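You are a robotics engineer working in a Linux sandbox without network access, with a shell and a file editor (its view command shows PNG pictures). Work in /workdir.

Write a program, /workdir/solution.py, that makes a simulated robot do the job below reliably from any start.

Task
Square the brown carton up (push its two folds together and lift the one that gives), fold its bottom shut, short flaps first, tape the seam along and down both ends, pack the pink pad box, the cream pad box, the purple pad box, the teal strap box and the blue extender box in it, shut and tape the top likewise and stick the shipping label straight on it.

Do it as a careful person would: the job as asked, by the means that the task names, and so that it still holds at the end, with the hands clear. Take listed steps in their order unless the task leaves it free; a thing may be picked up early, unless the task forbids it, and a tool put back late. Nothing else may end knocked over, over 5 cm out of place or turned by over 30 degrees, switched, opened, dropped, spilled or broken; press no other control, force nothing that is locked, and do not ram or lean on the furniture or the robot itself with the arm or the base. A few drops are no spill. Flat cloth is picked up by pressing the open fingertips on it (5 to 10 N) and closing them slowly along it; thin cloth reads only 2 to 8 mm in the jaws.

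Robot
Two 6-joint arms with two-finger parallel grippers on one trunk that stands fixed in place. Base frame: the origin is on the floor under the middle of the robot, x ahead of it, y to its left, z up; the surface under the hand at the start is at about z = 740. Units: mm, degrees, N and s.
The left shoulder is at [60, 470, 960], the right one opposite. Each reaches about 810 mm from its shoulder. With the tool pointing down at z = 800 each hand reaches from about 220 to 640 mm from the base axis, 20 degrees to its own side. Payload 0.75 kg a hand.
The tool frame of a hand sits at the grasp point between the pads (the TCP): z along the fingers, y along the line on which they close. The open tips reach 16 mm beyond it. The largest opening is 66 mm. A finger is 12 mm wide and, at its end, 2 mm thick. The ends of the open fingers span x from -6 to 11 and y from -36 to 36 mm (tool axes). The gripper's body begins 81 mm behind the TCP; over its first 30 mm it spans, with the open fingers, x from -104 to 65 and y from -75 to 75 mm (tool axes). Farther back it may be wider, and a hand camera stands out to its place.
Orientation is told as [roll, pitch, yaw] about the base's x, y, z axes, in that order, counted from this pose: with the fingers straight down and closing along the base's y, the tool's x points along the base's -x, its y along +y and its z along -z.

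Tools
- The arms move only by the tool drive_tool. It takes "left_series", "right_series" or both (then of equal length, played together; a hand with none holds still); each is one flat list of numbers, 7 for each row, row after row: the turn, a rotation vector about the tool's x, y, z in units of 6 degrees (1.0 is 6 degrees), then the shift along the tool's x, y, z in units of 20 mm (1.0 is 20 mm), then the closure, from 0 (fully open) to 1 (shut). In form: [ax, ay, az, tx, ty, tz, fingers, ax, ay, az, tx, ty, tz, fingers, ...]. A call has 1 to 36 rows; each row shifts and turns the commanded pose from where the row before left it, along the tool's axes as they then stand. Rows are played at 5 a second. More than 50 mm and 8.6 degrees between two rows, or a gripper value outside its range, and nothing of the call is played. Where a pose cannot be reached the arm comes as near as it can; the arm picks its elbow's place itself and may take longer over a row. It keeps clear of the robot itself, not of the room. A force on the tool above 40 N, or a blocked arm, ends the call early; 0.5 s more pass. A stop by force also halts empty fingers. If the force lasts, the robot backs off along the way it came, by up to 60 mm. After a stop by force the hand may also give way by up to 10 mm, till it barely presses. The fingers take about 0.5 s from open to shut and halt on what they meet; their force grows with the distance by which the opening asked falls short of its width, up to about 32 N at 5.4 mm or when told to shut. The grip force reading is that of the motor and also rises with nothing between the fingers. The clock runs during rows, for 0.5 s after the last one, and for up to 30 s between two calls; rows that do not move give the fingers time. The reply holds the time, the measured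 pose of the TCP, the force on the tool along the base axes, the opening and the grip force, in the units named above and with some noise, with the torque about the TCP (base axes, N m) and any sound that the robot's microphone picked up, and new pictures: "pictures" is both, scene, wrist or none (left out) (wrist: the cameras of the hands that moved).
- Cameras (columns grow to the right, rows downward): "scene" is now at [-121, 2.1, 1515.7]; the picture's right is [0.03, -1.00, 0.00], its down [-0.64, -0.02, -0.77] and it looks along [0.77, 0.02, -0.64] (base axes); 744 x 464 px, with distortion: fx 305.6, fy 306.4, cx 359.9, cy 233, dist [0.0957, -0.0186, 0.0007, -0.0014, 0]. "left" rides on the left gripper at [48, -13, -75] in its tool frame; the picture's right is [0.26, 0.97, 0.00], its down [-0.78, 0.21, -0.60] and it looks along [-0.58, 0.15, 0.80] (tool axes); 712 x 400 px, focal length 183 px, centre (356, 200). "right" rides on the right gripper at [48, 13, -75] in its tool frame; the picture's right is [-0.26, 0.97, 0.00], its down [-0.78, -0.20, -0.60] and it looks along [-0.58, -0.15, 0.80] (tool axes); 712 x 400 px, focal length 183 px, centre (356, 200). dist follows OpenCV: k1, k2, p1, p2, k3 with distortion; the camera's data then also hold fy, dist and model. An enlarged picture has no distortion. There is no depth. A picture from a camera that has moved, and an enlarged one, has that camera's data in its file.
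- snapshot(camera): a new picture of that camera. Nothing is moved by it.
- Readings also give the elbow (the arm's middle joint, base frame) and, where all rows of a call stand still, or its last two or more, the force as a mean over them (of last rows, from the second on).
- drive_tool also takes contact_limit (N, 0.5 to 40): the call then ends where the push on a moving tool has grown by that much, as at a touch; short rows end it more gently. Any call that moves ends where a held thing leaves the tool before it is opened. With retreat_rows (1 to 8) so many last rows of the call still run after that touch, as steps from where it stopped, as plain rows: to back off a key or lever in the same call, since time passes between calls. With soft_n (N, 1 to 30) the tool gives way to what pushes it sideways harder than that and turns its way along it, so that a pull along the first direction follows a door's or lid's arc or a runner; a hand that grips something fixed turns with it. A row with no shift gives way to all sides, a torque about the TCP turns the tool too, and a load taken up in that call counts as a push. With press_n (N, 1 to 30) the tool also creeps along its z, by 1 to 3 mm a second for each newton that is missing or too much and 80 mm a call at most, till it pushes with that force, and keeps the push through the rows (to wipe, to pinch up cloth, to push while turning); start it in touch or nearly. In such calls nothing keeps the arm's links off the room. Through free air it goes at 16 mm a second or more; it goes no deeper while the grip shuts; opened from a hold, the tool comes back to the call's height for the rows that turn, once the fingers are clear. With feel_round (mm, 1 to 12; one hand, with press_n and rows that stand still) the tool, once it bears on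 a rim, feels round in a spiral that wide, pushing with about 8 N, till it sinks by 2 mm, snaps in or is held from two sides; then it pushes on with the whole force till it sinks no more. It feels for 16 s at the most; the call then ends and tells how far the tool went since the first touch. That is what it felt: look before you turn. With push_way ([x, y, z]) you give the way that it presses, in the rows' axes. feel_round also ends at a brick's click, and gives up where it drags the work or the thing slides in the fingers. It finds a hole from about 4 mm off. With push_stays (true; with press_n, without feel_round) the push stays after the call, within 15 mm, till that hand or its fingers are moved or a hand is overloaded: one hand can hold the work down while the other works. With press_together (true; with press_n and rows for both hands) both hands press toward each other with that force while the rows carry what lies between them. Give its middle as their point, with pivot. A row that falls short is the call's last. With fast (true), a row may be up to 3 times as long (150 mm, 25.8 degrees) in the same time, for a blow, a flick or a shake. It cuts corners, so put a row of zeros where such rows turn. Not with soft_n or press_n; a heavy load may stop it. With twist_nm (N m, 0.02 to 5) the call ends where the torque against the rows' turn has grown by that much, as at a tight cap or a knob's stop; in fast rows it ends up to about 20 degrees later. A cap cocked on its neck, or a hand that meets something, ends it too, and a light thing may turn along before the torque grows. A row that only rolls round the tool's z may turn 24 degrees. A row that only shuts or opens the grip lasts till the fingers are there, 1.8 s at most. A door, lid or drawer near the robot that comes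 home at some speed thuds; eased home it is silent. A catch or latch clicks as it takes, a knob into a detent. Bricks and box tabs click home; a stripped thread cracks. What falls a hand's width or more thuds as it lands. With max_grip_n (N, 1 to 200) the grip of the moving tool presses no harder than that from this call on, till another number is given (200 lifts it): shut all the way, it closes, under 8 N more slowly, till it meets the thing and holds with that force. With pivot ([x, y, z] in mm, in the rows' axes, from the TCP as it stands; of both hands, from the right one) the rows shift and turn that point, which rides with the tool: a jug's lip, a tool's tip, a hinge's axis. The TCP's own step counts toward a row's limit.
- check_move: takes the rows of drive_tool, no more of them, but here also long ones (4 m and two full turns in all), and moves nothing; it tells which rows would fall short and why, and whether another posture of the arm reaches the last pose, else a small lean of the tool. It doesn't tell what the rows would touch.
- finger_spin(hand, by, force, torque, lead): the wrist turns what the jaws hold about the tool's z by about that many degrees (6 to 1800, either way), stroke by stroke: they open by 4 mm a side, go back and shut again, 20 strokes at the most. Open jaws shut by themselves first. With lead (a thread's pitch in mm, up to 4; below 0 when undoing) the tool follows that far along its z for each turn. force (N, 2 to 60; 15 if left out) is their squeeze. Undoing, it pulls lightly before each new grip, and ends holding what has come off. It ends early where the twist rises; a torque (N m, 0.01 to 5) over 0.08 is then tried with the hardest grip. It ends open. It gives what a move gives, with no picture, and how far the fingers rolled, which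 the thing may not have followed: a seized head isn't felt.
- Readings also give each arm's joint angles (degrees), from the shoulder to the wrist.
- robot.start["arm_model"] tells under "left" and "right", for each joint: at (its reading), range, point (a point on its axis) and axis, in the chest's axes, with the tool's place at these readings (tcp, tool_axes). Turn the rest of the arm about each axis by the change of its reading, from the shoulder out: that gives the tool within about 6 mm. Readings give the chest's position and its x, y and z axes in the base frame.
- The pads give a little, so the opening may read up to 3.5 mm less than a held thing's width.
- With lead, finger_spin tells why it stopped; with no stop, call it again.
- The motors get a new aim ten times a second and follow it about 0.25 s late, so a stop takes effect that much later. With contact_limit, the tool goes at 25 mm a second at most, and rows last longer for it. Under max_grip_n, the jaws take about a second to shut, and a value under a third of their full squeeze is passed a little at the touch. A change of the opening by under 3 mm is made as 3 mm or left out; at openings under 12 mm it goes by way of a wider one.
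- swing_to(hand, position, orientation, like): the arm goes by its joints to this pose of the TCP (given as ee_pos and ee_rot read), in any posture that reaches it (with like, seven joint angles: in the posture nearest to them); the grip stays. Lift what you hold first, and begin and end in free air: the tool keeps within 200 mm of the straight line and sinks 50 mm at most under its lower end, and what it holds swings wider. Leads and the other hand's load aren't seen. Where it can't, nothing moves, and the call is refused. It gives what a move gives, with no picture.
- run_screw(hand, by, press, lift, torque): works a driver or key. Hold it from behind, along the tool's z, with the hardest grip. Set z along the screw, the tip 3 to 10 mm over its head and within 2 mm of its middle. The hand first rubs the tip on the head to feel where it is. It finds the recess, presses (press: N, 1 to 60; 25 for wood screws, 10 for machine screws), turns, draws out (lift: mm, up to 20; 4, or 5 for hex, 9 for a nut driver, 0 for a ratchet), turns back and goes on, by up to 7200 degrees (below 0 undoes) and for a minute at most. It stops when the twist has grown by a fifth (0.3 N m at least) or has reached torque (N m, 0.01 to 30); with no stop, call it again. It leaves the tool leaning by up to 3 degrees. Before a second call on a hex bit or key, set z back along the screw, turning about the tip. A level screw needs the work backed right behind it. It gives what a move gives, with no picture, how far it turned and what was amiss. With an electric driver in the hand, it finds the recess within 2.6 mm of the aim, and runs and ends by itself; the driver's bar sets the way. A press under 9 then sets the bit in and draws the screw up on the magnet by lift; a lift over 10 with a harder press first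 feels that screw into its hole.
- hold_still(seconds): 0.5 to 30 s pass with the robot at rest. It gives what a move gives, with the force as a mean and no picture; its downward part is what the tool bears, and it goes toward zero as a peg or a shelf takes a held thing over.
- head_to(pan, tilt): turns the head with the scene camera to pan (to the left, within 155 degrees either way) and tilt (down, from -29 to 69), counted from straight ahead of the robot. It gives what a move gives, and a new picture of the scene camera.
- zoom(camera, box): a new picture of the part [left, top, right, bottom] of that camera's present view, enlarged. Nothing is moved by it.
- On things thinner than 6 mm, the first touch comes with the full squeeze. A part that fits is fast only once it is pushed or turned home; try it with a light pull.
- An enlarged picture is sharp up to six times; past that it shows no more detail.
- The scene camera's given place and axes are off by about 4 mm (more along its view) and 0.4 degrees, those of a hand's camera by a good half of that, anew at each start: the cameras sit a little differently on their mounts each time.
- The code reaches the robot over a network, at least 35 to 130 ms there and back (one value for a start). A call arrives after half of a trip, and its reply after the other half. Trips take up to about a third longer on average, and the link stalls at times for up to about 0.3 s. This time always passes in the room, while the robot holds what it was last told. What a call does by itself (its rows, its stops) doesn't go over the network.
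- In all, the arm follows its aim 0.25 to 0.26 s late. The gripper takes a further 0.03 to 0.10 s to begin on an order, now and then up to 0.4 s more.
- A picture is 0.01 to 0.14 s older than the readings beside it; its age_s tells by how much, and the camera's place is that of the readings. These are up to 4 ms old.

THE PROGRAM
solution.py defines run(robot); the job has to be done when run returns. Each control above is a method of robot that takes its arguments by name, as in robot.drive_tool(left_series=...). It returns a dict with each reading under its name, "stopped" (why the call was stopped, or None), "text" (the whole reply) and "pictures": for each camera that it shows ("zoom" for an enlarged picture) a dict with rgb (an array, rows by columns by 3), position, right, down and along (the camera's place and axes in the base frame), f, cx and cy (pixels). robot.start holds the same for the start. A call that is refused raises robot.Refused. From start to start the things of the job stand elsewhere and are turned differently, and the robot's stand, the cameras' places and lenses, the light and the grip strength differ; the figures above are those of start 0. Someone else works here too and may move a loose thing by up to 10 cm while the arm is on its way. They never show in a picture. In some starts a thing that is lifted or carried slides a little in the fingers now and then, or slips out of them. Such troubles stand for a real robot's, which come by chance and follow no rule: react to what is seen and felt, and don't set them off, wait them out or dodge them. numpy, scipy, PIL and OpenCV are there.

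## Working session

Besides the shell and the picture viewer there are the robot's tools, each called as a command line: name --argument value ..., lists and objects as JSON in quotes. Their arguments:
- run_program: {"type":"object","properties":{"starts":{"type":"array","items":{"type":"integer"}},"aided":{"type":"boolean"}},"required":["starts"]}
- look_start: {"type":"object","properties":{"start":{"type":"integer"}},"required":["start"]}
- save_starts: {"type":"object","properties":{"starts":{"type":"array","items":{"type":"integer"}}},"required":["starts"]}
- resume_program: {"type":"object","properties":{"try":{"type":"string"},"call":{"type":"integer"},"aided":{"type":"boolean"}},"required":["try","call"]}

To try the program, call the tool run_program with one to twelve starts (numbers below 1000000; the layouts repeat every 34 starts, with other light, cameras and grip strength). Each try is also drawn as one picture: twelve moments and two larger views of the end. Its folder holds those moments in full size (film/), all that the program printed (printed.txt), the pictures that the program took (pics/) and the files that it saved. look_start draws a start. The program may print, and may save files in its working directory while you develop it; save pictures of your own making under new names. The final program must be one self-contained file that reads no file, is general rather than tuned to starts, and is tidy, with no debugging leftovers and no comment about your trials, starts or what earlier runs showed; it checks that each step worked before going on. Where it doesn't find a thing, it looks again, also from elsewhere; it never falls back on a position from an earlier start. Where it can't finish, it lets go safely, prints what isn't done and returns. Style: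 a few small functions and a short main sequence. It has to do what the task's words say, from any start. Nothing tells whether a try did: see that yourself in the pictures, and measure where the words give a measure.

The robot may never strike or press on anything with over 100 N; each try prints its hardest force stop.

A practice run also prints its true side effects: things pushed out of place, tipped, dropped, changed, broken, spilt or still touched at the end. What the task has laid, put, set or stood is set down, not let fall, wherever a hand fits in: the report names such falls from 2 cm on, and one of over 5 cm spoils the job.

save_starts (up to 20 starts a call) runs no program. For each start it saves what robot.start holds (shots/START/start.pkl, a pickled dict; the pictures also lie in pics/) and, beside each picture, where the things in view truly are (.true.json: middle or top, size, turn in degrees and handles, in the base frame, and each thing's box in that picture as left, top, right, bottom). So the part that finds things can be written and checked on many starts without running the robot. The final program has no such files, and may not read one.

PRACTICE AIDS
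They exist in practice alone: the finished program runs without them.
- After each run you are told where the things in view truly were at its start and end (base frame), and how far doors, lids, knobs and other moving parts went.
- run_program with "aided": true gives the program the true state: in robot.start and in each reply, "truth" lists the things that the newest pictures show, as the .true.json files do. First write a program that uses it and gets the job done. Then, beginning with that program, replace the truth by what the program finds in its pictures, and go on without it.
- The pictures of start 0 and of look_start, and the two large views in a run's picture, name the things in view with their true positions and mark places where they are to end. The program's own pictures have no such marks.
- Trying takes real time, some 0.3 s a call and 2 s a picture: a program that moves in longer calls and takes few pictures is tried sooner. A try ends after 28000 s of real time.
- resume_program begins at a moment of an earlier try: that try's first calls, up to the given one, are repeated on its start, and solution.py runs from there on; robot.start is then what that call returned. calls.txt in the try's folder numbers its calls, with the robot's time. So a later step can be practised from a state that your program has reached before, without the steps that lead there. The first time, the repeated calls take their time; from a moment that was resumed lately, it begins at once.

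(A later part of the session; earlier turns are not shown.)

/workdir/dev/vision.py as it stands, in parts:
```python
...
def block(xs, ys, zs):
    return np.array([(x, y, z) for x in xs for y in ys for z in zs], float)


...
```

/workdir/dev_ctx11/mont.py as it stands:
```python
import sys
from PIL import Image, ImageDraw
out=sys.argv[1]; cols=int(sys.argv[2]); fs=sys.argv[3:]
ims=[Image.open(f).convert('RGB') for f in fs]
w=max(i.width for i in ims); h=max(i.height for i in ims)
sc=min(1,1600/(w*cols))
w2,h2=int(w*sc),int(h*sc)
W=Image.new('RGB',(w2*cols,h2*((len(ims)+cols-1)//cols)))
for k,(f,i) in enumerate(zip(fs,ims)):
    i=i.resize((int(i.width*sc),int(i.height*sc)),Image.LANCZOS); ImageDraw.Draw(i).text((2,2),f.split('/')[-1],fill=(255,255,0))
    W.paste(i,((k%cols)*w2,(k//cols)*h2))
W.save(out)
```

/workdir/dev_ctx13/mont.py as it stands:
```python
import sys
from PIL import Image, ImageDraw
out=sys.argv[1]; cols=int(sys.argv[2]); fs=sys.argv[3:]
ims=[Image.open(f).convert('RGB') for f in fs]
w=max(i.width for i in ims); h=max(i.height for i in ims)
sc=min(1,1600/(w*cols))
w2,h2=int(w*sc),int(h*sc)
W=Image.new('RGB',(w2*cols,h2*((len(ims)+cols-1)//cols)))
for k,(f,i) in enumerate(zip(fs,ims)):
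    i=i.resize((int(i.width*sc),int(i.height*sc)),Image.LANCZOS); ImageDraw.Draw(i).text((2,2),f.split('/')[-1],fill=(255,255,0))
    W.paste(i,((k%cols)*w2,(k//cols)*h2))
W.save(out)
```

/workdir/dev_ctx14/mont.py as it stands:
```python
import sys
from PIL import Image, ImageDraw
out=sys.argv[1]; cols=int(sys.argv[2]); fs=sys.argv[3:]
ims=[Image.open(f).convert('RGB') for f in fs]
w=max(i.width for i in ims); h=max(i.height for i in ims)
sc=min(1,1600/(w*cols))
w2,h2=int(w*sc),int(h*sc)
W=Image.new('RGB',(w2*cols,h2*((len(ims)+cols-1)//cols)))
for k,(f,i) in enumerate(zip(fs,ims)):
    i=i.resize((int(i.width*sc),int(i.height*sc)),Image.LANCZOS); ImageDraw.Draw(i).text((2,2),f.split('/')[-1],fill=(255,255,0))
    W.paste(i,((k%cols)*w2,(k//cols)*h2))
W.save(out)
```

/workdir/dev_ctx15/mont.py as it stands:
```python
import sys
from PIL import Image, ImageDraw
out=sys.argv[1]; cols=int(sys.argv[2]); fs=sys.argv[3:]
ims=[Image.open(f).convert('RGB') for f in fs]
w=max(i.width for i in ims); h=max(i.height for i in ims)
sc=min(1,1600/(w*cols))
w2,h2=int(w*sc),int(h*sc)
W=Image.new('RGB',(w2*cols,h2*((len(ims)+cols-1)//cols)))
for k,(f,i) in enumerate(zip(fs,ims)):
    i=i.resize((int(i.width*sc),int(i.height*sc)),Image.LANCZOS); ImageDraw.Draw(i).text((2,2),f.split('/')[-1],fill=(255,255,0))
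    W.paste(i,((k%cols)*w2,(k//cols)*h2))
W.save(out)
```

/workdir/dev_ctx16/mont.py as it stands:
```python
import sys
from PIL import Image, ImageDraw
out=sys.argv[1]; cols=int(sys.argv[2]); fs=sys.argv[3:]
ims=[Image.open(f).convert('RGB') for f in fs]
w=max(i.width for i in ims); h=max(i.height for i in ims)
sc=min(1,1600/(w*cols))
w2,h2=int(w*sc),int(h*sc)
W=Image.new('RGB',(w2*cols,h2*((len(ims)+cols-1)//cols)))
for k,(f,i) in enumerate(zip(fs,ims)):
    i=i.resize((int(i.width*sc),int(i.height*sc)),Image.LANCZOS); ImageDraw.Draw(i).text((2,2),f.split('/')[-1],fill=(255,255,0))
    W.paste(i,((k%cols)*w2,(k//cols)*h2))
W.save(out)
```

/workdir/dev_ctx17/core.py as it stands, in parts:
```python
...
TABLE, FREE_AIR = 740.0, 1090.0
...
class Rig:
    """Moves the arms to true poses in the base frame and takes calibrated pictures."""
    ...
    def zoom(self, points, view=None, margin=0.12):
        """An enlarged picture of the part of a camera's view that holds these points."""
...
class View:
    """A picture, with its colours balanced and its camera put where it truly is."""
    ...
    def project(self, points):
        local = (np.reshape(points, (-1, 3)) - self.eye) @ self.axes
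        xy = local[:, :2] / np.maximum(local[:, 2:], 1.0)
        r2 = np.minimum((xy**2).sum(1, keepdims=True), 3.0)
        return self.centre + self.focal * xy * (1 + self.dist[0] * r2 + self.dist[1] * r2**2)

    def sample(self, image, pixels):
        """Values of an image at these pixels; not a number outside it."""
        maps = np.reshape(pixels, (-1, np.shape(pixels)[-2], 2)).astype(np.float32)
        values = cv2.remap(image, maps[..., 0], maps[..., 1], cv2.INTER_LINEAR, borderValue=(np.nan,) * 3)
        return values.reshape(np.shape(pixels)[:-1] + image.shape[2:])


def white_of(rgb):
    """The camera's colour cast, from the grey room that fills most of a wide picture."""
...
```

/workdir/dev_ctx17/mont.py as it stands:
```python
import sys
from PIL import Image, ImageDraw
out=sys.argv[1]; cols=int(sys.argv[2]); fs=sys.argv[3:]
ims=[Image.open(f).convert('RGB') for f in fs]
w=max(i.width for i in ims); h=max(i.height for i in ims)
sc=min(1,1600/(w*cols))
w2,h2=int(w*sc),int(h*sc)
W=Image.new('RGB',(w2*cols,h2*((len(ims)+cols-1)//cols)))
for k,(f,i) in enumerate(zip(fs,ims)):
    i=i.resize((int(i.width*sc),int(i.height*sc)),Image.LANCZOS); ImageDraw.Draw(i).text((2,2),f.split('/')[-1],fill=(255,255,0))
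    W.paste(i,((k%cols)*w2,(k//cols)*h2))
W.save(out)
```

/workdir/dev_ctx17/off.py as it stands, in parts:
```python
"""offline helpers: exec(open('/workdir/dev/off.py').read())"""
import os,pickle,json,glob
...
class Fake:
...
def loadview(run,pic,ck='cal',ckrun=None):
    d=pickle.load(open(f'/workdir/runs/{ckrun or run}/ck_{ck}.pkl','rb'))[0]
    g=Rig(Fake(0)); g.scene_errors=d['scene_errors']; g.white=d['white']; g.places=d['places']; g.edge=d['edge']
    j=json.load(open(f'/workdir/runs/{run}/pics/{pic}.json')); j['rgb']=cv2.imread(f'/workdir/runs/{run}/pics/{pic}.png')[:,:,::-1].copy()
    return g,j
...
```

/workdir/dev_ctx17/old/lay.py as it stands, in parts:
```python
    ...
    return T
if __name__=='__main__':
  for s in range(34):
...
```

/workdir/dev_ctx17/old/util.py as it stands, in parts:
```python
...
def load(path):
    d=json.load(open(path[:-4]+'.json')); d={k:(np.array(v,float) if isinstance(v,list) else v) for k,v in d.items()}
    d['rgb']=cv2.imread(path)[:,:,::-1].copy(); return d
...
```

```bash
cd /workdir; head -12 runs/112_start171/printed.txt | cut -c1-130; python3 - <<'EOF'
import glob,os
fs=[]
for s in (167,168,171):
    fs.append(sorted(glob.glob(f'runs/112_start{s}/film/*.png'))[-1])
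print(fs); os.system('python3 dev/mont.py view/a.png 3 '+' '.join(fs))
EOF
```

```text
tape_seam: a move was cut short: stopped in row 6 (right hand): the held thing left the tool; the commanded pose is now the measur
tape_seam: a move was cut short: stopped (right hand): the force on the tool passed its limit at 47 N (the readings are from after
tape_seam: a move was cut short: stopped (right hand): the force on the tool passed its limit at 44 N (the readings are from after
close: tape_seam did not work
tape_seam: a move was cut short: stopped (right hand): the force on the tool passed its limit at 48 N (the readings are from after
tape_seam: a move was cut short: stopped (right hand): the force on the tool passed its limit at 48 N (the readings are from after
tape_seam: a move was cut short: stopped (right hand): the force on the tool passed its limit at 48 N (the readings are from after
close: tape_seam did not work
tape_seam: a move was cut short: stopped (right hand): the force on the tool passed its limit at 47 N (the readings are from after
tape_seam: a move was cut short: stopped (right hand): the force on the tool passed its limit at 45 N (the readings are from after
tape_seam: a move was cut short: stopped (right hand): the force on the tool passed its limit at 45 N (the readings are from after
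close: tape_seam did not work
['runs/112_start167/film/11_2251s.png', 'runs/112_start168/film/11_2039s.png', 'runs/112_start171/film/11_1857s.png']
```

View /workdir/view/a.png

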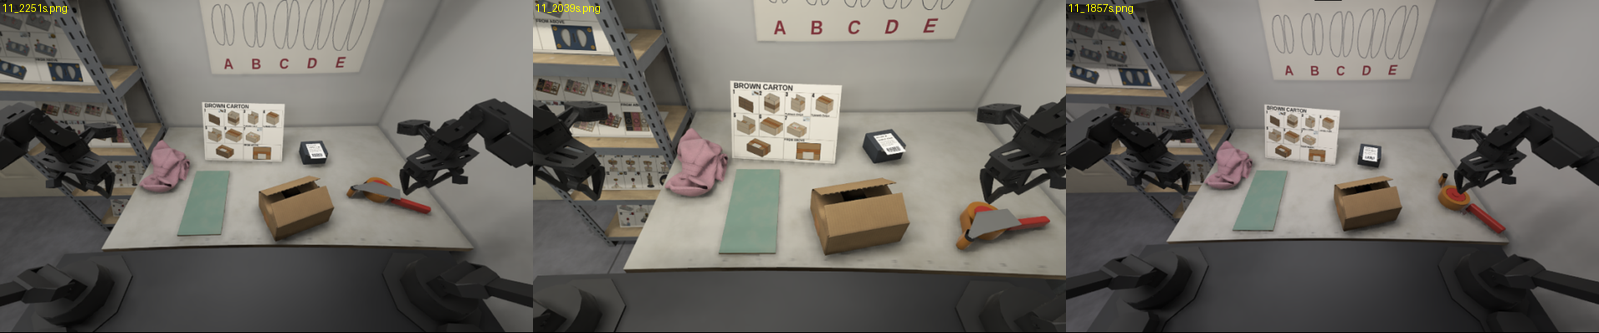

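```bash
cd /workdir; cat > /tmp/gl.py <<'EOF'
import sys,glob,json,os
import numpy as np
run=sys.argv[1]; a,b=int(sys.argv[2]),int(sys.argv[3])
calls=[l.split() for l in open(f'runs/{run}/calls.txt')]
pics=[os.path.basename(f)[:-4] for f in sorted(glob.glob(f'runs/{run}/pics/*.png'),key=lambda f:int(os.path.basename(f).split('_')[0])) if not os.path.basename(f).startswith('000')]
k=0; out=[]; t0=0
for c in calls:
    n=int(c[0]); t=float(c[1])
    if c[3] in('zoom','snapshot','head_to'):
        s=f"{n}[{pics[k]}]"; k+=1
    else: s=f"{c[3][0]}{t-t0:.1f}"
    t0=t
    if a<=n<=b: out.append(s)
print(' '.join(out))
EOF
for s in 168 171 167; do echo "== $s"; python3 /tmp/gl.py 112_start$s 700 800; done
```

```text
== 168
d1.8 701[757_zoom] s1.6 s1.3 d1.5 d2.0 d3.4 d1.0 d1.1 d1.0 d1.9 s1.4 s1.4 s1.4 s1.4 s1.4 s1.4 717[773_zoom] 718[774_zoom] s1.6 s1.5 d3.2 722[778_right] d2.9 d1.0 d1.1 d1.6 d1.1 d1.4 d2.3 d2.4 s1.6 d1.3 d1.4 d1.5 d1.4 s1.9 737[794_zoom] 738[795_zoom] 739[796_zoom] s2.1 741[798_right] s2.0 s1.4 s1.3 745[802_right] s1.3 s1.3 d2.4 d1.4 d1.9 d1.4 s1.1 753[810_zoom] 754[811_zoom] 755[812_zoom] s2.2 757[814_right] s2.0 s1.4 s1.3 761[818_right] s1.3 s1.3 d2.4 d1.4 d2.3 d1.4 s1.1 d1.5 d2.4 d1.2 d2.5 d2.2 d1.5 d1.2 d1.4 d1.0 s1.5 s1.4 s1.4 s1.4 s1.1 783[841_zoom] 784[842_zoom] 785[843_zoom] 786[844_zoom] s1.7 s1.5 d1.3 790[848_left] d1.7 s1.7 s1.4 s1.3 s1.4 d1.2 797[855_right] d1.9 s1.6 s1.5
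== 171
d2.1 d3.4 d1.0 d1.0 d1.1 d1.8 s1.4 s1.4 s1.4 s1.4 s1.4 s1.4 712[769_zoom] 713[770_zoom] s1.6 s1.5 d2.4 717[774_right] d3.0 d1.6 d1.0 d1.0 d1.5 d2.6 d2.2 d1.2 d1.5 d1.3 d1.4 d1.0 s1.9 731[789_zoom] 732[790_zoom] s1.8 s1.8 d1.2 d1.4 d1.4 d1.4 s1.7 s1.6 741[799_zoom] 742[800_zoom] s1.8 s1.7 d1.3 d1.4 d1.4 d1.4 s1.7 s1.6 d1.2 d2.6 d1.3 d2.4 d1.4 d1.4 d1.2 d1.6 d1.0 s1.4 s1.4 s1.5 s1.4 s1.1 765[823_zoom] 766[824_zoom] 767[825_zoom] 768[826_zoom] s1.6 s1.8 d1.2 772[831_left] d1.7 s1.7 s1.4 s1.4 s1.3 d1.3 779[838_right] d1.6 s1.6 s1.5 783[842_zoom] s1.7 s1.6 s1.6 s1.6 d2.4 d1.5 d3.6 d0.8 d0.8 d0.8 d0.8 d1.3 d2.0 d3.6 d1.1 d1.0 d1.0
== 167
d2.0 d1.4 d1.8 d2.3 d2.2 s1.6 s1.5 707[765_zoom] s2.0 d2.4 d1.2 d1.0 712[770_right] d1.1 714[772_right] d1.9 d2.0 d1.8 d2.4 719[777_zoom] s1.5 d1.5 d0.9 d1.0 d4.4 d1.0 d1.4 d2.3 d4.6 d1.2 s1.7 731[789_zoom] 732[790_zoom] 733[791_zoom] 734[792_zoom] 735[793_zoom] s2.0 d2.8 d1.2 739[798_left] d1.2 741[800_left] d1.9 d2.4 d1.8 d2.2 s1.3 d2.2 d0.9 d2.0 d1.0 d1.4 d2.2 d2.2 d2.0 s1.5 s1.4 757[816_zoom] s1.9 d3.5 d1.2 d1.0 d0.9 763[822_right] d1.1 d1.0 d1.0 d1.0 768[827_right] d1.9 d1.0 d2.2 d1.8 d2.5 774[834_zoom] s1.6 d1.3 d0.9 d1.0 d4.5 d0.9 d1.4 d1.4 d4.7 d0.9 s1.7 786[846_zoom] 787[847_zoom] 788[848_zoom] 789[849_zoom] 790[850_zoom] s1.7 d3.3 d1.2 d0.9 d1.0 796[856_left] d1.1 d1.0 d1.1 d1.0
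```

```bash
cd /workdir
cat > /tmp/w1.py <<'EOF'
exec(open('/workdir/dev/off.py').read())
def rawview(run,pic):
    g=Rig(Fake(0)); wide=sorted(glob.glob(f'runs/{run}/pics/*_scene.png'))[1]
    g.white['scene']=white_of(cv2.imread(wide)[:,:,::-1])
    j=json.load(open(f'runs/{run}/pics/{pic}.json')); j['rgb']=cv2.imread(f'runs/{run}/pics/{pic}.png')[:,:,::-1].copy()
    return View(g,'scene',j)
if __name__=='__main__':
  ims=[]
  for s in (167,168,171,172):
    run=f'112_start{s}'; wide=os.path.basename(sorted(glob.glob(f'runs/{run}/pics/*_scene.png'))[-1])[:-4]
    v=rawview(run,wide); xs=np.arange(900,150,-2.5); ys=np.arange(-250,-1050,-2.5)
    im=np.nan_to_num(v.sample(v.rgb.astype(np.float32),v.project(block(xs,ys,(TABLE,))).reshape(len(xs),-1,2))).astype(np.uint8)[:,:,::-1].copy()
    for y in range(-300,-1001,-100): cv2.putText(im,str(-y//100),(int((-250-y)/2.5)-4,295),0,.4,(0,255,255)); im[270:280,int((-250-y)/2.5)]=(0,255,255)
    ims.append(im)
  z=[cv2.resize(cv2.imread(f),(640,400)) for f in (sorted(glob.glob('runs/112_start167/pics/*zoom.png'),key=lambda f:int(os.path.basename(f).split('_')[0]))[-1],'runs/112_start168/pics/795_zoom.png')]
  cv2.imwrite('view/a.png',np.vstack([np.hstack(ims),np.hstack(z)]))
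EOF
python3 /tmp/w1.py
```

```text
(no output)
```

View /workdir/view/a.png

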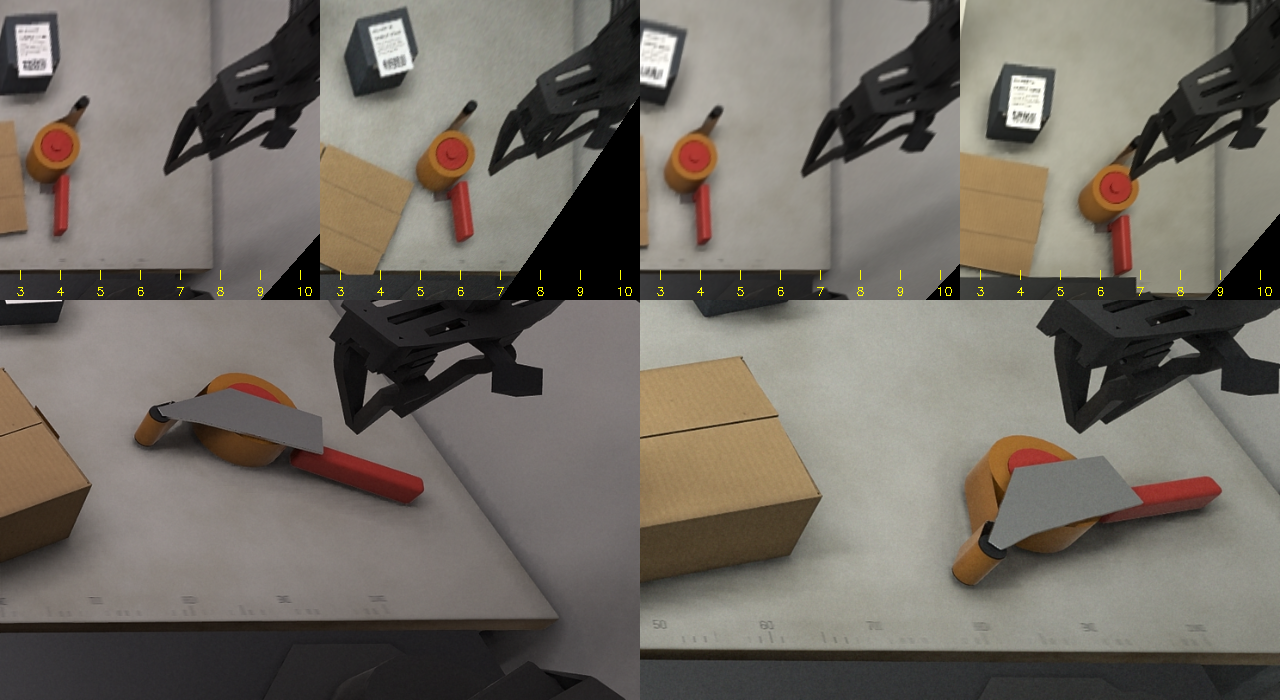

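```bash
cd /workdir; ls; wc -l dev/{core,vision,plan,steps,dbg}.py; grep -n "^def \|^class " dev/steps.py dev/plan.py dev/vision.py | tr '\n' ' ' | cut -c1-5000
```

```text
__pycache__
dev
dev_ctx10
dev_ctx11
dev_ctx13
dev_ctx14
dev_ctx15
dev_ctx16
dev_ctx17
dev_ctx6
dev_ctx9
dev_old
final_v1.py
final_v2.py
pics
runs
shots
solution.py
start0
view
  436 dev/core.py
  384 dev/vision.py
  325 dev/plan.py
  752 dev/steps.py
  111 dev/dbg.py
 2008 total
dev/steps.py:5:def still_there(rig, name): dev/steps.py:13:def look_closely(rig, arm, name, place, within, solids=None): dev/steps.py:24:def tips(arm): dev/steps.py:28:def both(rig, *poses): dev/steps.py:33:def slide_flat_carton(rig): dev/steps.py:54:def part_folds(rig, flat): dev/steps.py:81:def raise_walls(rig, flat, angle, slide): dev/steps.py:109:def square_up(rig): dev/steps.py:126:def true_up(rig, place): dev/steps.py:139:def carry(rig, name, end, heights, touch, angles): dev/steps.py:168:def tumble(rig, before, after, end, heights, touch): dev/steps.py:178:def strayed(rig, side, creep=0): dev/steps.py:185:def keep_in_reach(rig, side): dev/steps.py:200:def turn_bottom_up(rig): dev/steps.py:206:def pinch_long_flaps(rig, rim, R): dev/steps.py:221:def leave_long_flap(rig, arm, rim, R, inward): dev/steps.py:233:def find_rim(rig, side, state, *args, **options): dev/steps.py:239:def push_far_flap(rig, rim, R): dev/steps.py:249:def push_near_flap(rig, rim, R): dev/steps.py:261:def fold_flaps(rig, side): dev/steps.py:280:def fold_again(rig, rim, R): dev/steps.py:288:def held_gun(arm, grip): dev/steps.py:294:def measure_grip(rig, grip): dev/steps.py:314:def over_gun(rig, pose, *closure): dev/steps.py:329:def take_gun(rig): dev/steps.py:349:def roll_gun(rig, rim, R, grip, *stops, twist=0): dev/steps.py:367:def watch_roller(rig, grip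): dev/steps.py:378:def follow(rig, side): dev/steps.py:390:def hold_beyond_seam(rig, rim, R): dev/steps.py:403:def tape_right_end(rig, rim, R, grip): dev/steps.py:421:def tape_along(rig, rim, R, grip, *places): dev/steps.py:429:def tape_left_end(rig, rim, R, grip): dev/steps.py:451:def run_tape(rig, side, grip): dev/steps.py:462:def taped(view, rim, R, xs, zs): dev/steps.py:469:def is_taped(rig, side): dev/steps.py:482:def put_gun(rig, place): dev/steps.py:496:def tape_seam(rig, side): dev/steps.py:504:def close(rig, side): dev/steps.py:524:def return_gun(rig): dev/steps.py:534:def lay_on_side(rig): dev/steps.py:538:def stand_upright(rig): dev/steps.py:544:def check_held(arm, name): dev/steps.py:549:def take_box(rig, arm, name, place, lean): dev/steps.py:573:def put_box(rig, arm, name, above, high): dev/steps.py:587:def hand_over(rig, name): dev/steps.py:600:def pack(rig, colour): dev/steps.py:621:def hanging_label(arm, values): dev/steps.py:630:def take_label(rig): dev/steps.py:647:def lay_label(rig, rim, R): dev/steps.py:670:def stick_label(rig): dev/steps.py:682:def press_label(rig): dev/steps.py:701:def set_down(rig, arm): dev/steps.py:715:def let_go(rig, hands=HANDS): dev/steps.py:729:def attempt(rig, step, *args, hands=HANDS, tries=8): dev/steps.py:745:def run(robot): dev/plan.py:18:def tip(p, R, *closure): dev/plan.py:23:def raised(pose, by): dev/plan.py:27:def on_flat(hand, flat, up): dev/plan.py:36:def behind_fold(flat, angle, slide=0.0, up=0.0): dev/plan.py:43:def at_fold(flat, angle, press, slide=0.0): dev/plan.py:51:def clasp(hand, middle, R, swing, gap): dev/plan.py:59:def own_end(hand, R): dev/plan.py:64:def short_flap(hand, rim, R, angle): dev/plan.py:71:def long_flap(hand, rim, R, angle, inset, height, *closure): dev/plan.py:78:def far_flap(rim, R, angle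, press=0.0): dev/plan.py:85:def near_flap(rim, R, angle, inset=62.0): dev/plan.py:91:def beyond_seam(rim, R): dev/plan.py:96:def on_gun(place, grip=GUN_GRIP): dev/plan.py:102:def gun_on(rim, R, along, height, lean, grip): dev/plan.py:111:def stroke(rim, R, grip): dev/plan.py:118:def on_box(name, place, foot, lean): dev/plan.py:124:def in_slot(name, carton_place, up=0.0): dev/plan.py:131:def on_label(place, level, along, up, tilt, gap=0.0): dev/plan.py:138:def on_top(place, along, up): dev/plan.py:154:def room(points, bulks): dev/plan.py:166:def in_the_way(rig, *but): dev/plan.py:170:def corners_of(*poses, fingers=66): dev/plan.py:175:def footprint(place, half_length, half_width): dev/plan.py:180:def best(candidates, margins, enough=np.inf): dev/plan.py:197:def squaring_place(rig, flat): dev/plan.py:215:def gun_margins(place, height, gun): dev/plan.py:221:def taping_margins(rig, place, height): dev/plan.py:232:def closing_margins(rig, place, height): dev/plan.py:243:def clasp_margins(rig, place, before, after): dev/plan.py:253:def work_place(margins): dev/plan.py:259:def bottom_up_place(rig): dev/plan.py:268:def upright_place(rig): dev/plan.py:278:def grasp_margins(rig, name, hand, place, lean): dev/plan.py:285:def grasp_choice(rig, name, hands, leans): dev/plan.py:292:def relay_place(rig, name, hand, lean): dev/plan.py:308:def board_margin(rig, place): dev/plan.py:314:def foot_at(rig, place): dev/plan.py:318:def label_tilt(rig): dev/vision.py:9:class Target: dev/vision.py:32:def search(target, solids, guess, radius, turns): dev/vision.py:56:def outline(view, solids, spacing=7): dev/vision.py:80:def find_edges(target, solids, reach): dev/vision.py:99:def fit(targets, shape, start, spread, reaches=(25, 12, 6, 4), prepare=None, expected=None): dev/vision.py:139:def moved(solids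, p, R=np.eye(3)): dev/vision.py:143:def pl
```

```bash
cd /workdir; cat dev/core.py
```

```text
"""Erect a carton, tape its bottom, pack it, tape its top and label it.

Lengths are in mm, angles in degrees. A pose is (position, rotation matrix) in the base frame.
"""
from contextlib import suppress
from functools import partial

import cv2
import numpy as np
from scipy.spatial.transform import Rotation

HANDS = ("left", "right")
X, Y, Z = np.eye(3)
TABLE, FREE_AIR = 740.0, 1090.0
DOWN = np.diag([-1.0, 1.0, -1.0])
SHOULDER = {"left": np.array([60.0, 470.0, 960.0]), "right": np.array([60.0, -470.0, 960.0])}
MIRROR = {"left": np.array([-1, 1, 1, -1, 1, -1]), "right": np.ones(6)}
JOINT_RANGE = np.array([[-175, -104, 2, -175, -105, -175], [175, 70, 178, 175, 126, 175]])
STIFFNESS = np.array([160, 210, 250, 70, 70, 10])  # of the joints, N m per radian
OPEN, SHUT = 0.0, 1.0


class Failed(Exception):
    """A step of the job could not be done."""


class Refused(Failed):
    """The robot would not make a move."""


# ---------------------------------------------------------------- geometry

def vec(*values):
    return np.array(values, float)


def norm(v):
    return float(np.linalg.norm(v))


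def unit(v):
    return np.asarray(v, float) / norm(v)


def sin(deg):
    return np.sin(np.radians(deg))


def cos(deg):
    return np.cos(np.radians(deg))


def wrap(deg, period=360):
    return (deg + period / 2) % period - period / 2


def heading(v):
    return float(np.degrees(np.arctan2(v[1], v[0])))


def spin(rotvec):
    return cv2.Rodrigues(np.radians(np.asarray(rotvec, float)))[0]


def turn(axis, deg):
    return spin(unit(axis) * deg)


def rotvec(R):
    return Rotation.from_matrix(R).as_rotvec(degrees=True)


def opening(mm):
    return 1 - mm / 66


def aim(z, y):
    """Tool axes with the fingers along z, closing as nearly as possible along y."""
    z = unit(z)
    y = unit(y - np.dot(y, z) * z)
    return np.column_stack([np.cross(y, z), y, z])


def between(a, b, share):
    return a[0] + (b[0] - a[0]) * share, a[1] @ spin(rotvec(a[1].T @ b[1]) * share)


def forward(hand, q):
    R = turn(Z, q[0]) @ turn(Y, q[1])
    elbow = SHOULDER[hand] + R @ vec(60, 0, 300)
    R = R @ turn(Y, q[2])
    wrist = elbow + 300 * R[:, 2]
    R = R @ turn(Z, q[3]) @ turn(Y, q[4]) @ turn(Z, q[5])
    return wrist + 200 * R[:, 2], R


def inverse(hand, p, R, flipped=False, reach=605.9):
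    """Joint angles for a pose; where the wrist would be beyond reach, those of the stretched arm."""
    w = p - 200 * R[:, 2] - SHOULDER[hand]
    upper, fore = np.hypot(60, 300), 300.0
    d = min(norm(w), reach)
    lean = np.degrees(np.arctan2(np.hypot(w[0], w[1]), w[2]))
    shoulder = lean - np.degrees(np.arccos((upper**2 + d**2 - fore**2) / (2 * upper * d)) + np.arctan2(60, 300))
    forearm = lean + np.degrees(np.arccos((fore**2 + d**2 - upper**2) / (2 * fore * d)))
    M = (turn(Z, heading(w)) @ turn(Y, forearm)).T @ R
    roll, pitch, twist = heading(M[:, 2]), np.degrees(np.arccos(np.clip(M[2, 2], -1, 1))), heading([-M[2, 0], M[2, 1]])
    if flipped:
        roll, pitch, twist = wrap(roll + 180), -pitch, wrap(twist + 180)
    return vec(heading(w), shoulder, forearm - shoulder, roll, pitch, twist)


def shifted(hand, q, by):
    """The change of the first three joints that shifts the tool by so much."""
    return np.linalg.solve(np.column_stack([forward(hand, q + d)[0] - forward(hand, q)[0] for d in np.eye(6)[:3]]), by)


def next_joints(hand, p, R, last):
    """Joint angles for a pose, close to the last ones.

    Where a straight wrist would make the forearm spin, the tool stays a little turned.
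    """
    q = min((inverse(hand, p, R, flipped, 602) for flipped in (False, True)), key=lambda q: abs(wrap(q[3] - last[3])))
    q = last + wrap(q - last)
    excess = q[3] - np.clip(q[3], last[3] - 3 * abs(q[4]), last[3] + 3 * abs(q[4]))
    if excess and q[2] > 40:
        q[3:] = q[3] - excess, q[4] * cos(excess), q[5] + excess
        q[:3] += shifted(hand, q, p - forward(hand, q)[0])
    return q


def slack(hand, p, R, flipped=False):
    """Degrees left to the nearest joint limit, to the stretched elbow or to the straight wrist."""
    q = inverse(hand, p, R, flipped)
    return min((q - JOINT_RANGE[0]).min(), (JOINT_RANGE[1] - q).min(), q[2] - 20, abs(q[4]) - 5)


def ease(hand, way, flipped):
    """The least slack along straight lines through some poses."""
    poses = [between(a, b, k / 6) for a, b in zip(way, way[1:]) for k in range(6)] + [way[-1][:2]]
    jump = np.abs(np.diff([inverse(hand, *pose, flipped) for pose in poses], axis=0)).max(initial=0)
    return min(slack(hand, *pose, flipped) for pose in poses) - max(0, jump - 60)


def comfort(hand, poses):
    """The least slack over some poses, in the posture that suits them best."""
    return max(min(slack(hand, *pose[:2], flipped) for pose in poses) for flipped in (False, True))


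def rising(hand, pose, flipped):
    """Poses from this one up into the free air: straight up if the arm can do that, else with the wrist held still."""
    path = [(pose[0] + up * Z, pose[1]) for up in np.arange(0, max(1, FREE_AIR + 35 - pose[0][2]), 35)]
    if ease(hand, [path[0], path[-1]], flipped) > 8:
        return path
    q, path = inverse(hand, *pose[:2], flipped), path[:1]
    while path[-1][0][2] < FREE_AIR and len(path) < 16:
        p = path[-1][0]
        out = (p - SHOULDER[hand]) * vec(1, 1, 0)
        drift = np.clip(35 - norm(out) / 10, -16, 16) * np.interp(p[2], [900, 1100], [0.25, 1])
        step = shifted(hand, q, 32 * Z + drift * unit(out))
        q[:3] += step / max(1, np.abs(step).max() / 7)
        path.append(forward(hand, q))
    return path


# ---------------------------------------------------------------- the robot

class Arm:
    """One arm: its calibration, its last reading and the pose that it is told to hold."""

    def __init__(self, hand):
        self.hand = hand
        self.errors = np.zeros(15)  # joint zeros, place of the base, turn and shift of the camera
        self.closure, self.sense, self.source = OPEN, np.zeros(6), None

    def update(self, reply):
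        get = lambda name: np.array(reply[f"{self.hand}_{name}"], float)
        self.read = get("ee_pos"), Rotation.from_euler("xyz", get("ee_rot"), degrees=True).as_matrix() @ DOWN
        self.joints = np.delete(get("joint angles"), 2) * MIRROR[self.hand]
        self.force, self.width = get("force"), float(get("gripper_width"))
        self.flipped = self.joints[4] < 0

    def corrected(self, read, joints, errors):
        (p0, R0), (p1, R1) = forward(self.hand, joints), forward(self.hand, joints + errors[:6])
        return read[0] + p1 - p0 + errors[6:9], R1 @ R0.T @ read[1]

    @property
    def pose(self):
        return self.corrected(self.read, self.joints, self.errors)

    def rest(self):
        """Takes the measured pose as the commanded one, as the robot does after a stop."""
        self.told, self.goal, self.aimed, self.trim, self.load = self.read, self.pose, self.joints, np.zeros(6), 0

    @property
    def miss(self):
        """The shift and the turn that would take the tool to its goal."""
        return np.r_[self.goal[0] - self.pose[0], rotvec(self.goal[1] @ self.pose[1].T)]

    def order(self, p, R, near):
        """What to ask for, against zero errors, sag and friction, so that the tool truly gets to (p, R) in a posture near that one."""
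        q = next_joints(self.hand, p + self.trim[:3] - self.errors[6:9], spin(self.trim[3:]) @ R, near + self.errors[:6]) - self.errors[:6]
        q = np.clip(q, *(JOINT_RANGE + [[2, 2, 14, 2, 1.5, 2], [-2] * 6]))
        heights = np.array([at[2] + vec(-100, 16) * axes[2, 2] for at, axes in (forward(self.hand, q + d) for d in np.eye(7, 6))])
        to_mass, to_tips = (heights[6] - heights[:6]).T / np.radians(1000)
        q += np.degrees(self.load * to_tips / STIFFNESS)
        self.sense = np.clip(self.sense + (q - self.aimed) / 0.15, -1, 1)
        self.goal, self.aimed = (p, R), q
        sag = vec(0, 3, 0, 3.3, 3.3, 0) * to_mass + vec(0, -0.2, 0.5, 0, 0, 0)
        friction = vec(0.2, 0.35 + 1.25 * abs(to_mass[1]), 0.45, 0.18, 0.2, 0.2)
        return forward(self.hand, q - sag + friction * self.sense)


class Rig:
    """Moves the arms to true poses in the base frame and takes calibrated pictures."""

    def __init__(self, robot):
        self.robot = robot
        self.arms = {hand: Arm(hand) for hand in HANDS}
        self.left, self.right = self.arms.values()
        self.scene_errors = np.zeros(6)
        self.white, self.places, self.heard, self.attempt = {}, {}, [], 0
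        self.scene = self.edge = self.gun_home = self.work_place = None
        for arm in self.arms.values():
            arm.update(robot.start)
            arm.rest()

    def call(self, name, **args):
        try:
            reply = getattr(self.robot, name)(**args)
        except self.robot.Refused as refusal:
            raise Refused(str(refusal)) from None
        if "left_ee_pos" in reply:
            for arm in self.arms.values():
                arm.update(reply)
        return reply

    def drive(self, arms, name, **args):
        """Makes a call that moves these arms, notes the sounds heard, and fails if they did not get through it."""
        try:
            reply = self.call(name, **args)
            sounds = " ".join(line for line in reply["text"].splitlines() if line.startswith("heard:"))
            self.heard += sounds.replace(",", " ").split()
            if reply["stopped"] or "out of reach" in reply["text"]:
                raise Failed(f"a move was cut short: {reply['stopped'] or 'out of reach'}")
        except Failed:
            for arm in arms:
                arm.rest()
            raise

    def swing(self, arm, p, R, flips=(False,)):
        """Takes the arm by its joints to a pose, in the nearest of these postures, arching over the lower of the two ends."""
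        start = arm.joints
        end = min((inverse(arm.hand, p, R, flipped) for flipped in flips), key=lambda q: norm(q - start))
        legs = int(np.abs(end - start).max() // (65 if start[4] * end[4] > 0 else 35)) + 1
        shares, done, floor = np.linspace(0, 1, legs + 1)[1:].tolist(), 0.0, min(arm.pose[0][2], p[2])
        arm.trim = np.zeros(6)
        while shares:
            q = start + (end - start) * shares[0]
            while shares[0] < 1 and forward(arm.hand, q)[0][2] < floor and q[1] > JOINT_RANGE[0, 1] + 10:
                q[1] -= 3
            arm.told = arm.order(*forward(arm.hand, q), q - arm.errors[:6])
            like = np.insert(q * MIRROR[arm.hand], 2, 0)
            angles = Rotation.from_matrix(arm.told[1] @ DOWN).as_euler("xyz", degrees=True)
            try:
                self.drive([arm], "swing_to", hand=arm.hand, position=arm.told[0].tolist(), orientation=angles.tolist(), like=like.tolist())
                done = shares.pop(0)
            except Refused:
                if (shares[0] - done) * legs < 0.2:
                    raise
                shares.insert(0, (done + shares[0]) / 2)

    def play(self, paths, **options):
        """Plays one pose a row for each arm in paths."""
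        count = max(map(len, paths.values()))
        for first in range(0, count, 36):
            series = {}
            for arm, path in paths.items():
                rows = series[f"{arm.hand}_series"] = []
                for i in range(first, min(count, first + 36)):
                    p, R, *closure = path[min(i, len(path) - 1)]
                    arm.closure = closure[0] if closure else arm.closure
                    p, R = arm.order(p, R, arm.aimed)
                    shift, twist = arm.told[1].T @ (p - arm.told[0]), rotvec(arm.told[1].T @ R)
                    shift, twist = shift / max(1, norm(shift) / 49.5), twist / max(1, norm(twist) / 8.5)
                    arm.told = arm.told[0] + arm.told[1] @ shift, arm.told[1] @ spin(twist)
                    rows += [*(twist / 6).tolist(), *(shift / 20).tolist(), float(arm.closure)]
            self.drive(paths, "drive_tool", **series, **options)

    def move(self, ways, step=40, **options):
        """Takes each arm along straight lines through its list of poses, all in time with each other."""
        paths = {arm: [arm.goal] for arm in ways}
        for leg in range(max(map(len, ways.values()))):
            ends = {arm: way[min(leg, len(way) - 1)] for arm, way in ways.items()}
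            starts = {arm: path[-1] for arm, path in paths.items()}
            rows = max(max(norm(ends[a][0] - starts[a][0]) / step, norm(rotvec(starts[a][1].T @ ends[a][1])) / 7.5) for a in ways)
            rows = max(1, int(np.ceil(rows)))
            for arm, end in ends.items():
                paths[arm] += [(*between(starts[arm], end, (i + 1) / rows), *end[2:]) for i in range(rows)]
        self.play({arm: path[1:] for arm, path in paths.items()}, **options)

    def go(self, arm, *way, **options):
        self.move({arm: way}, **options)

    def shift(self, arm, by, **options):
        self.go(arm, (arm.goal[0] + by, arm.goal[1]), **options)

    def leave(self, *arms):
        """Lifts the arms into the free air."""
        paths = {arm: rising(arm.hand, arm.goal, arm.flipped)[1:] for arm in arms if arm.goal[0][2] < FREE_AIR}
        if paths:
            self.play(paths)

    def enter(self, ways, flips=(False, True)):
        """Brings each arm from above to the first of its poses, in that one of these postures that suits them all."""
        self.leave(*ways)
        paths = {}
        for arm, way in ways.items():
            flipped = max(flips, key=partial(ease, arm.hand, way))
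            paths[arm] = [(*pose, *way[0][2:]) for pose in rising(arm.hand, way[0], flipped)[::-1]]
            self.swing(arm, *paths[arm][0][:2], [flipped])
        self.play(paths)

    def settle(self, *arms, within=1.5, tries=3, ways=1):
        """Trims the command till the soft joints have truly brought each tool to its goal, in these ways of the six."""
        for _ in range(tries):
            off = [arm for arm in arms if norm(arm.miss * ways) > within]
            if not off:
                break
            for arm in off:
                arm.trim = np.clip(arm.trim + 0.8 * arm.miss * ways, -20, 20)
            self.play({arm: [arm.goal] * 2 for arm in off})

    def press_in(self, poses, depths, lag):
        """Takes arms through poses(depth), depth by depth, till they trail by lag in all or meet a firm push. Returns that depth."""
        for depth in depths:
            self.move({arm: [pose] for arm, pose in poses(depth).items()}, step=5)
            ways = {arm: unit(pose[0] - arm.goal[0]) for arm, pose in poses(depth + 1).items()}
            note(f"   press {depth}", [(round(arm.miss[:3] @ way), round(norm(arm.force))) for arm, way in ways.items()])
            if sum(arm.miss[:3] @ way for arm, way in ways.items()) > lag or max(norm(arm.force) for arm in ways) > 31:
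                break
        return depth

    def bear(self, arm, load):
        """Presses the fingertips straight down with so many newtons, by bending each soft joint as far as that takes."""
        for arm.load in np.linspace(arm.load, load, 3)[1:]:
            self.play({arm: [arm.goal] * 2})

    def grip(self, arm, closure, **options):
        """Moves the fingers. A stop by force halts them but eases the arm, so they get a second go."""
        with suppress(Failed):
            return self.play({arm: [(*arm.goal, closure)] * 3}, **options)
        self.play({arm: [(*arm.goal, closure)] * 3}, **options)

    def take(self, arm, source, force=200):
        """Grips a thing that can be set down again at the pose source."""
        arm.source = source
        self.grip(arm, SHUT, max_grip_n=force)

    def release(self, arm, width):
        arm.source = None
        self.grip(arm, opening(width), max_grip_n=200)

    def look_ahead(self):
        self.scene = View(self, "scene", self.call("head_to", pan=0, tilt=45)["pictures"]["scene"])

    def snap(self, camera):
        return View(self, camera, self.call("snapshot", camera=camera)["pictures"][camera])

    def zoom(self, points, view=None, margin=0.12):
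        """An enlarged picture of the part of a camera's view that holds these points."""
        view = view or self.scene
        pixels, size = view.project(points), np.array(view.rgb.shape[1::-1])
        middle, span = (pixels.max(0) + pixels.min(0)) / 2, np.ptp(pixels, axis=0)
        half = size / 2 * np.clip((span / size).max() * (1 + 2 * margin), 1 / 6, 0.9)
        middle = np.clip(middle, half, size - half)
        box = [int(round(c)) for c in (*(middle - half), *(middle + half))]
        return View(self, view.camera, self.call("zoom", camera=view.camera, box=box)["pictures"]["zoom"])


# ---------------------------------------------------------------- pictures

class View:
    """A picture, with its colours balanced and its camera put where it truly is."""

    def __init__(self, rig, camera, picture):
        self.camera, self.rgb = camera, picture["rgb"]
        self.focal = vec(picture["f"], picture.get("fy", picture["f"]))
        self.centre = vec(picture["cx"], picture["cy"]) - 0.5
        self.dist = np.array(picture.get("dist", np.zeros(5)), float)
        axes = np.column_stack([picture["right"], picture["down"], picture["along"]])
        self.given = np.array(picture["position"], float), Rotation.from_matrix(axes).as_matrix()
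        self.arm = rig.arms.get(camera)
        if self.arm:
            self.read, self.joints = self.arm.read, self.arm.joints
        self.place(self.arm.errors if self.arm else rig.scene_errors)
        if camera not in rig.white:
            rig.white[camera] = white_of(self.rgb)
        self.colour = cv2.GaussianBlur(self.rgb.astype(np.float32), (0, 0), 0.8) / rig.white[camera]

    def place(self, errors):
        p, R = self.given
        if self.arm:
            self.tool = self.arm.corrected(self.read, self.joints, errors)
            carry = self.tool[1] @ self.read[1].T
            p, R = self.tool[0] + carry @ (p - self.read[0]), carry @ R
        self.eye, self.axes = p + R @ errors[-3:], R @ spin(errors[-6:-3])

    def project(self, points):
        local = (np.reshape(points, (-1, 3)) - self.eye) @ self.axes
        xy = local[:, :2] / np.maximum(local[:, 2:], 1.0)
        r2 = np.minimum((xy**2).sum(1, keepdims=True), 3.0)
        return self.centre + self.focal * xy * (1 + self.dist[0] * r2 + self.dist[1] * r2**2)

    def sample(self, image, pixels):
        """Values of an image at these pixels; not a number outside it."""
        maps = np.reshape(pixels, (-1, np.shape(pixels)[-2], 2)).astype(np.float32)
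        values = cv2.remap(image, maps[..., 0], maps[..., 1], cv2.INTER_LINEAR, borderValue=(np.nan,) * 3)
        return values.reshape(np.shape(pixels)[:-1] + image.shape[2:])


def white_of(rgb):
    """The camera's colour cast, from the grey room that fills most of a wide picture."""
    pixels = cv2.blur(rgb.astype(np.float32), (5, 5)).reshape(-1, 3) + 1
    pixels = pixels[(pixels.mean(1) > np.percentile(pixels.mean(1), 50)) & (pixels.max(1) < 250)]
    tint = np.log(pixels / pixels[:, 1:2])
    grey = np.median(tint, axis=0)
    for reach in (0.2, 0.1, 0.05):
        near = np.abs(tint - grey).max(1) < reach
        grey = np.median(tint[near], axis=0) if near.any() else grey
    return (np.exp(grey) * np.median(pixels[near, 1] if near.any() else pixels[:, 1])).astype(np.float32)


def tints(colour):
    """Brightness, red against blue, and green against both."""
    r, g, b = np.moveaxis(np.log(np.maximum(colour, 0) + 0.02), -1, 0)
    return colour.max(-1), r - b, g - (r + b) / 2
```

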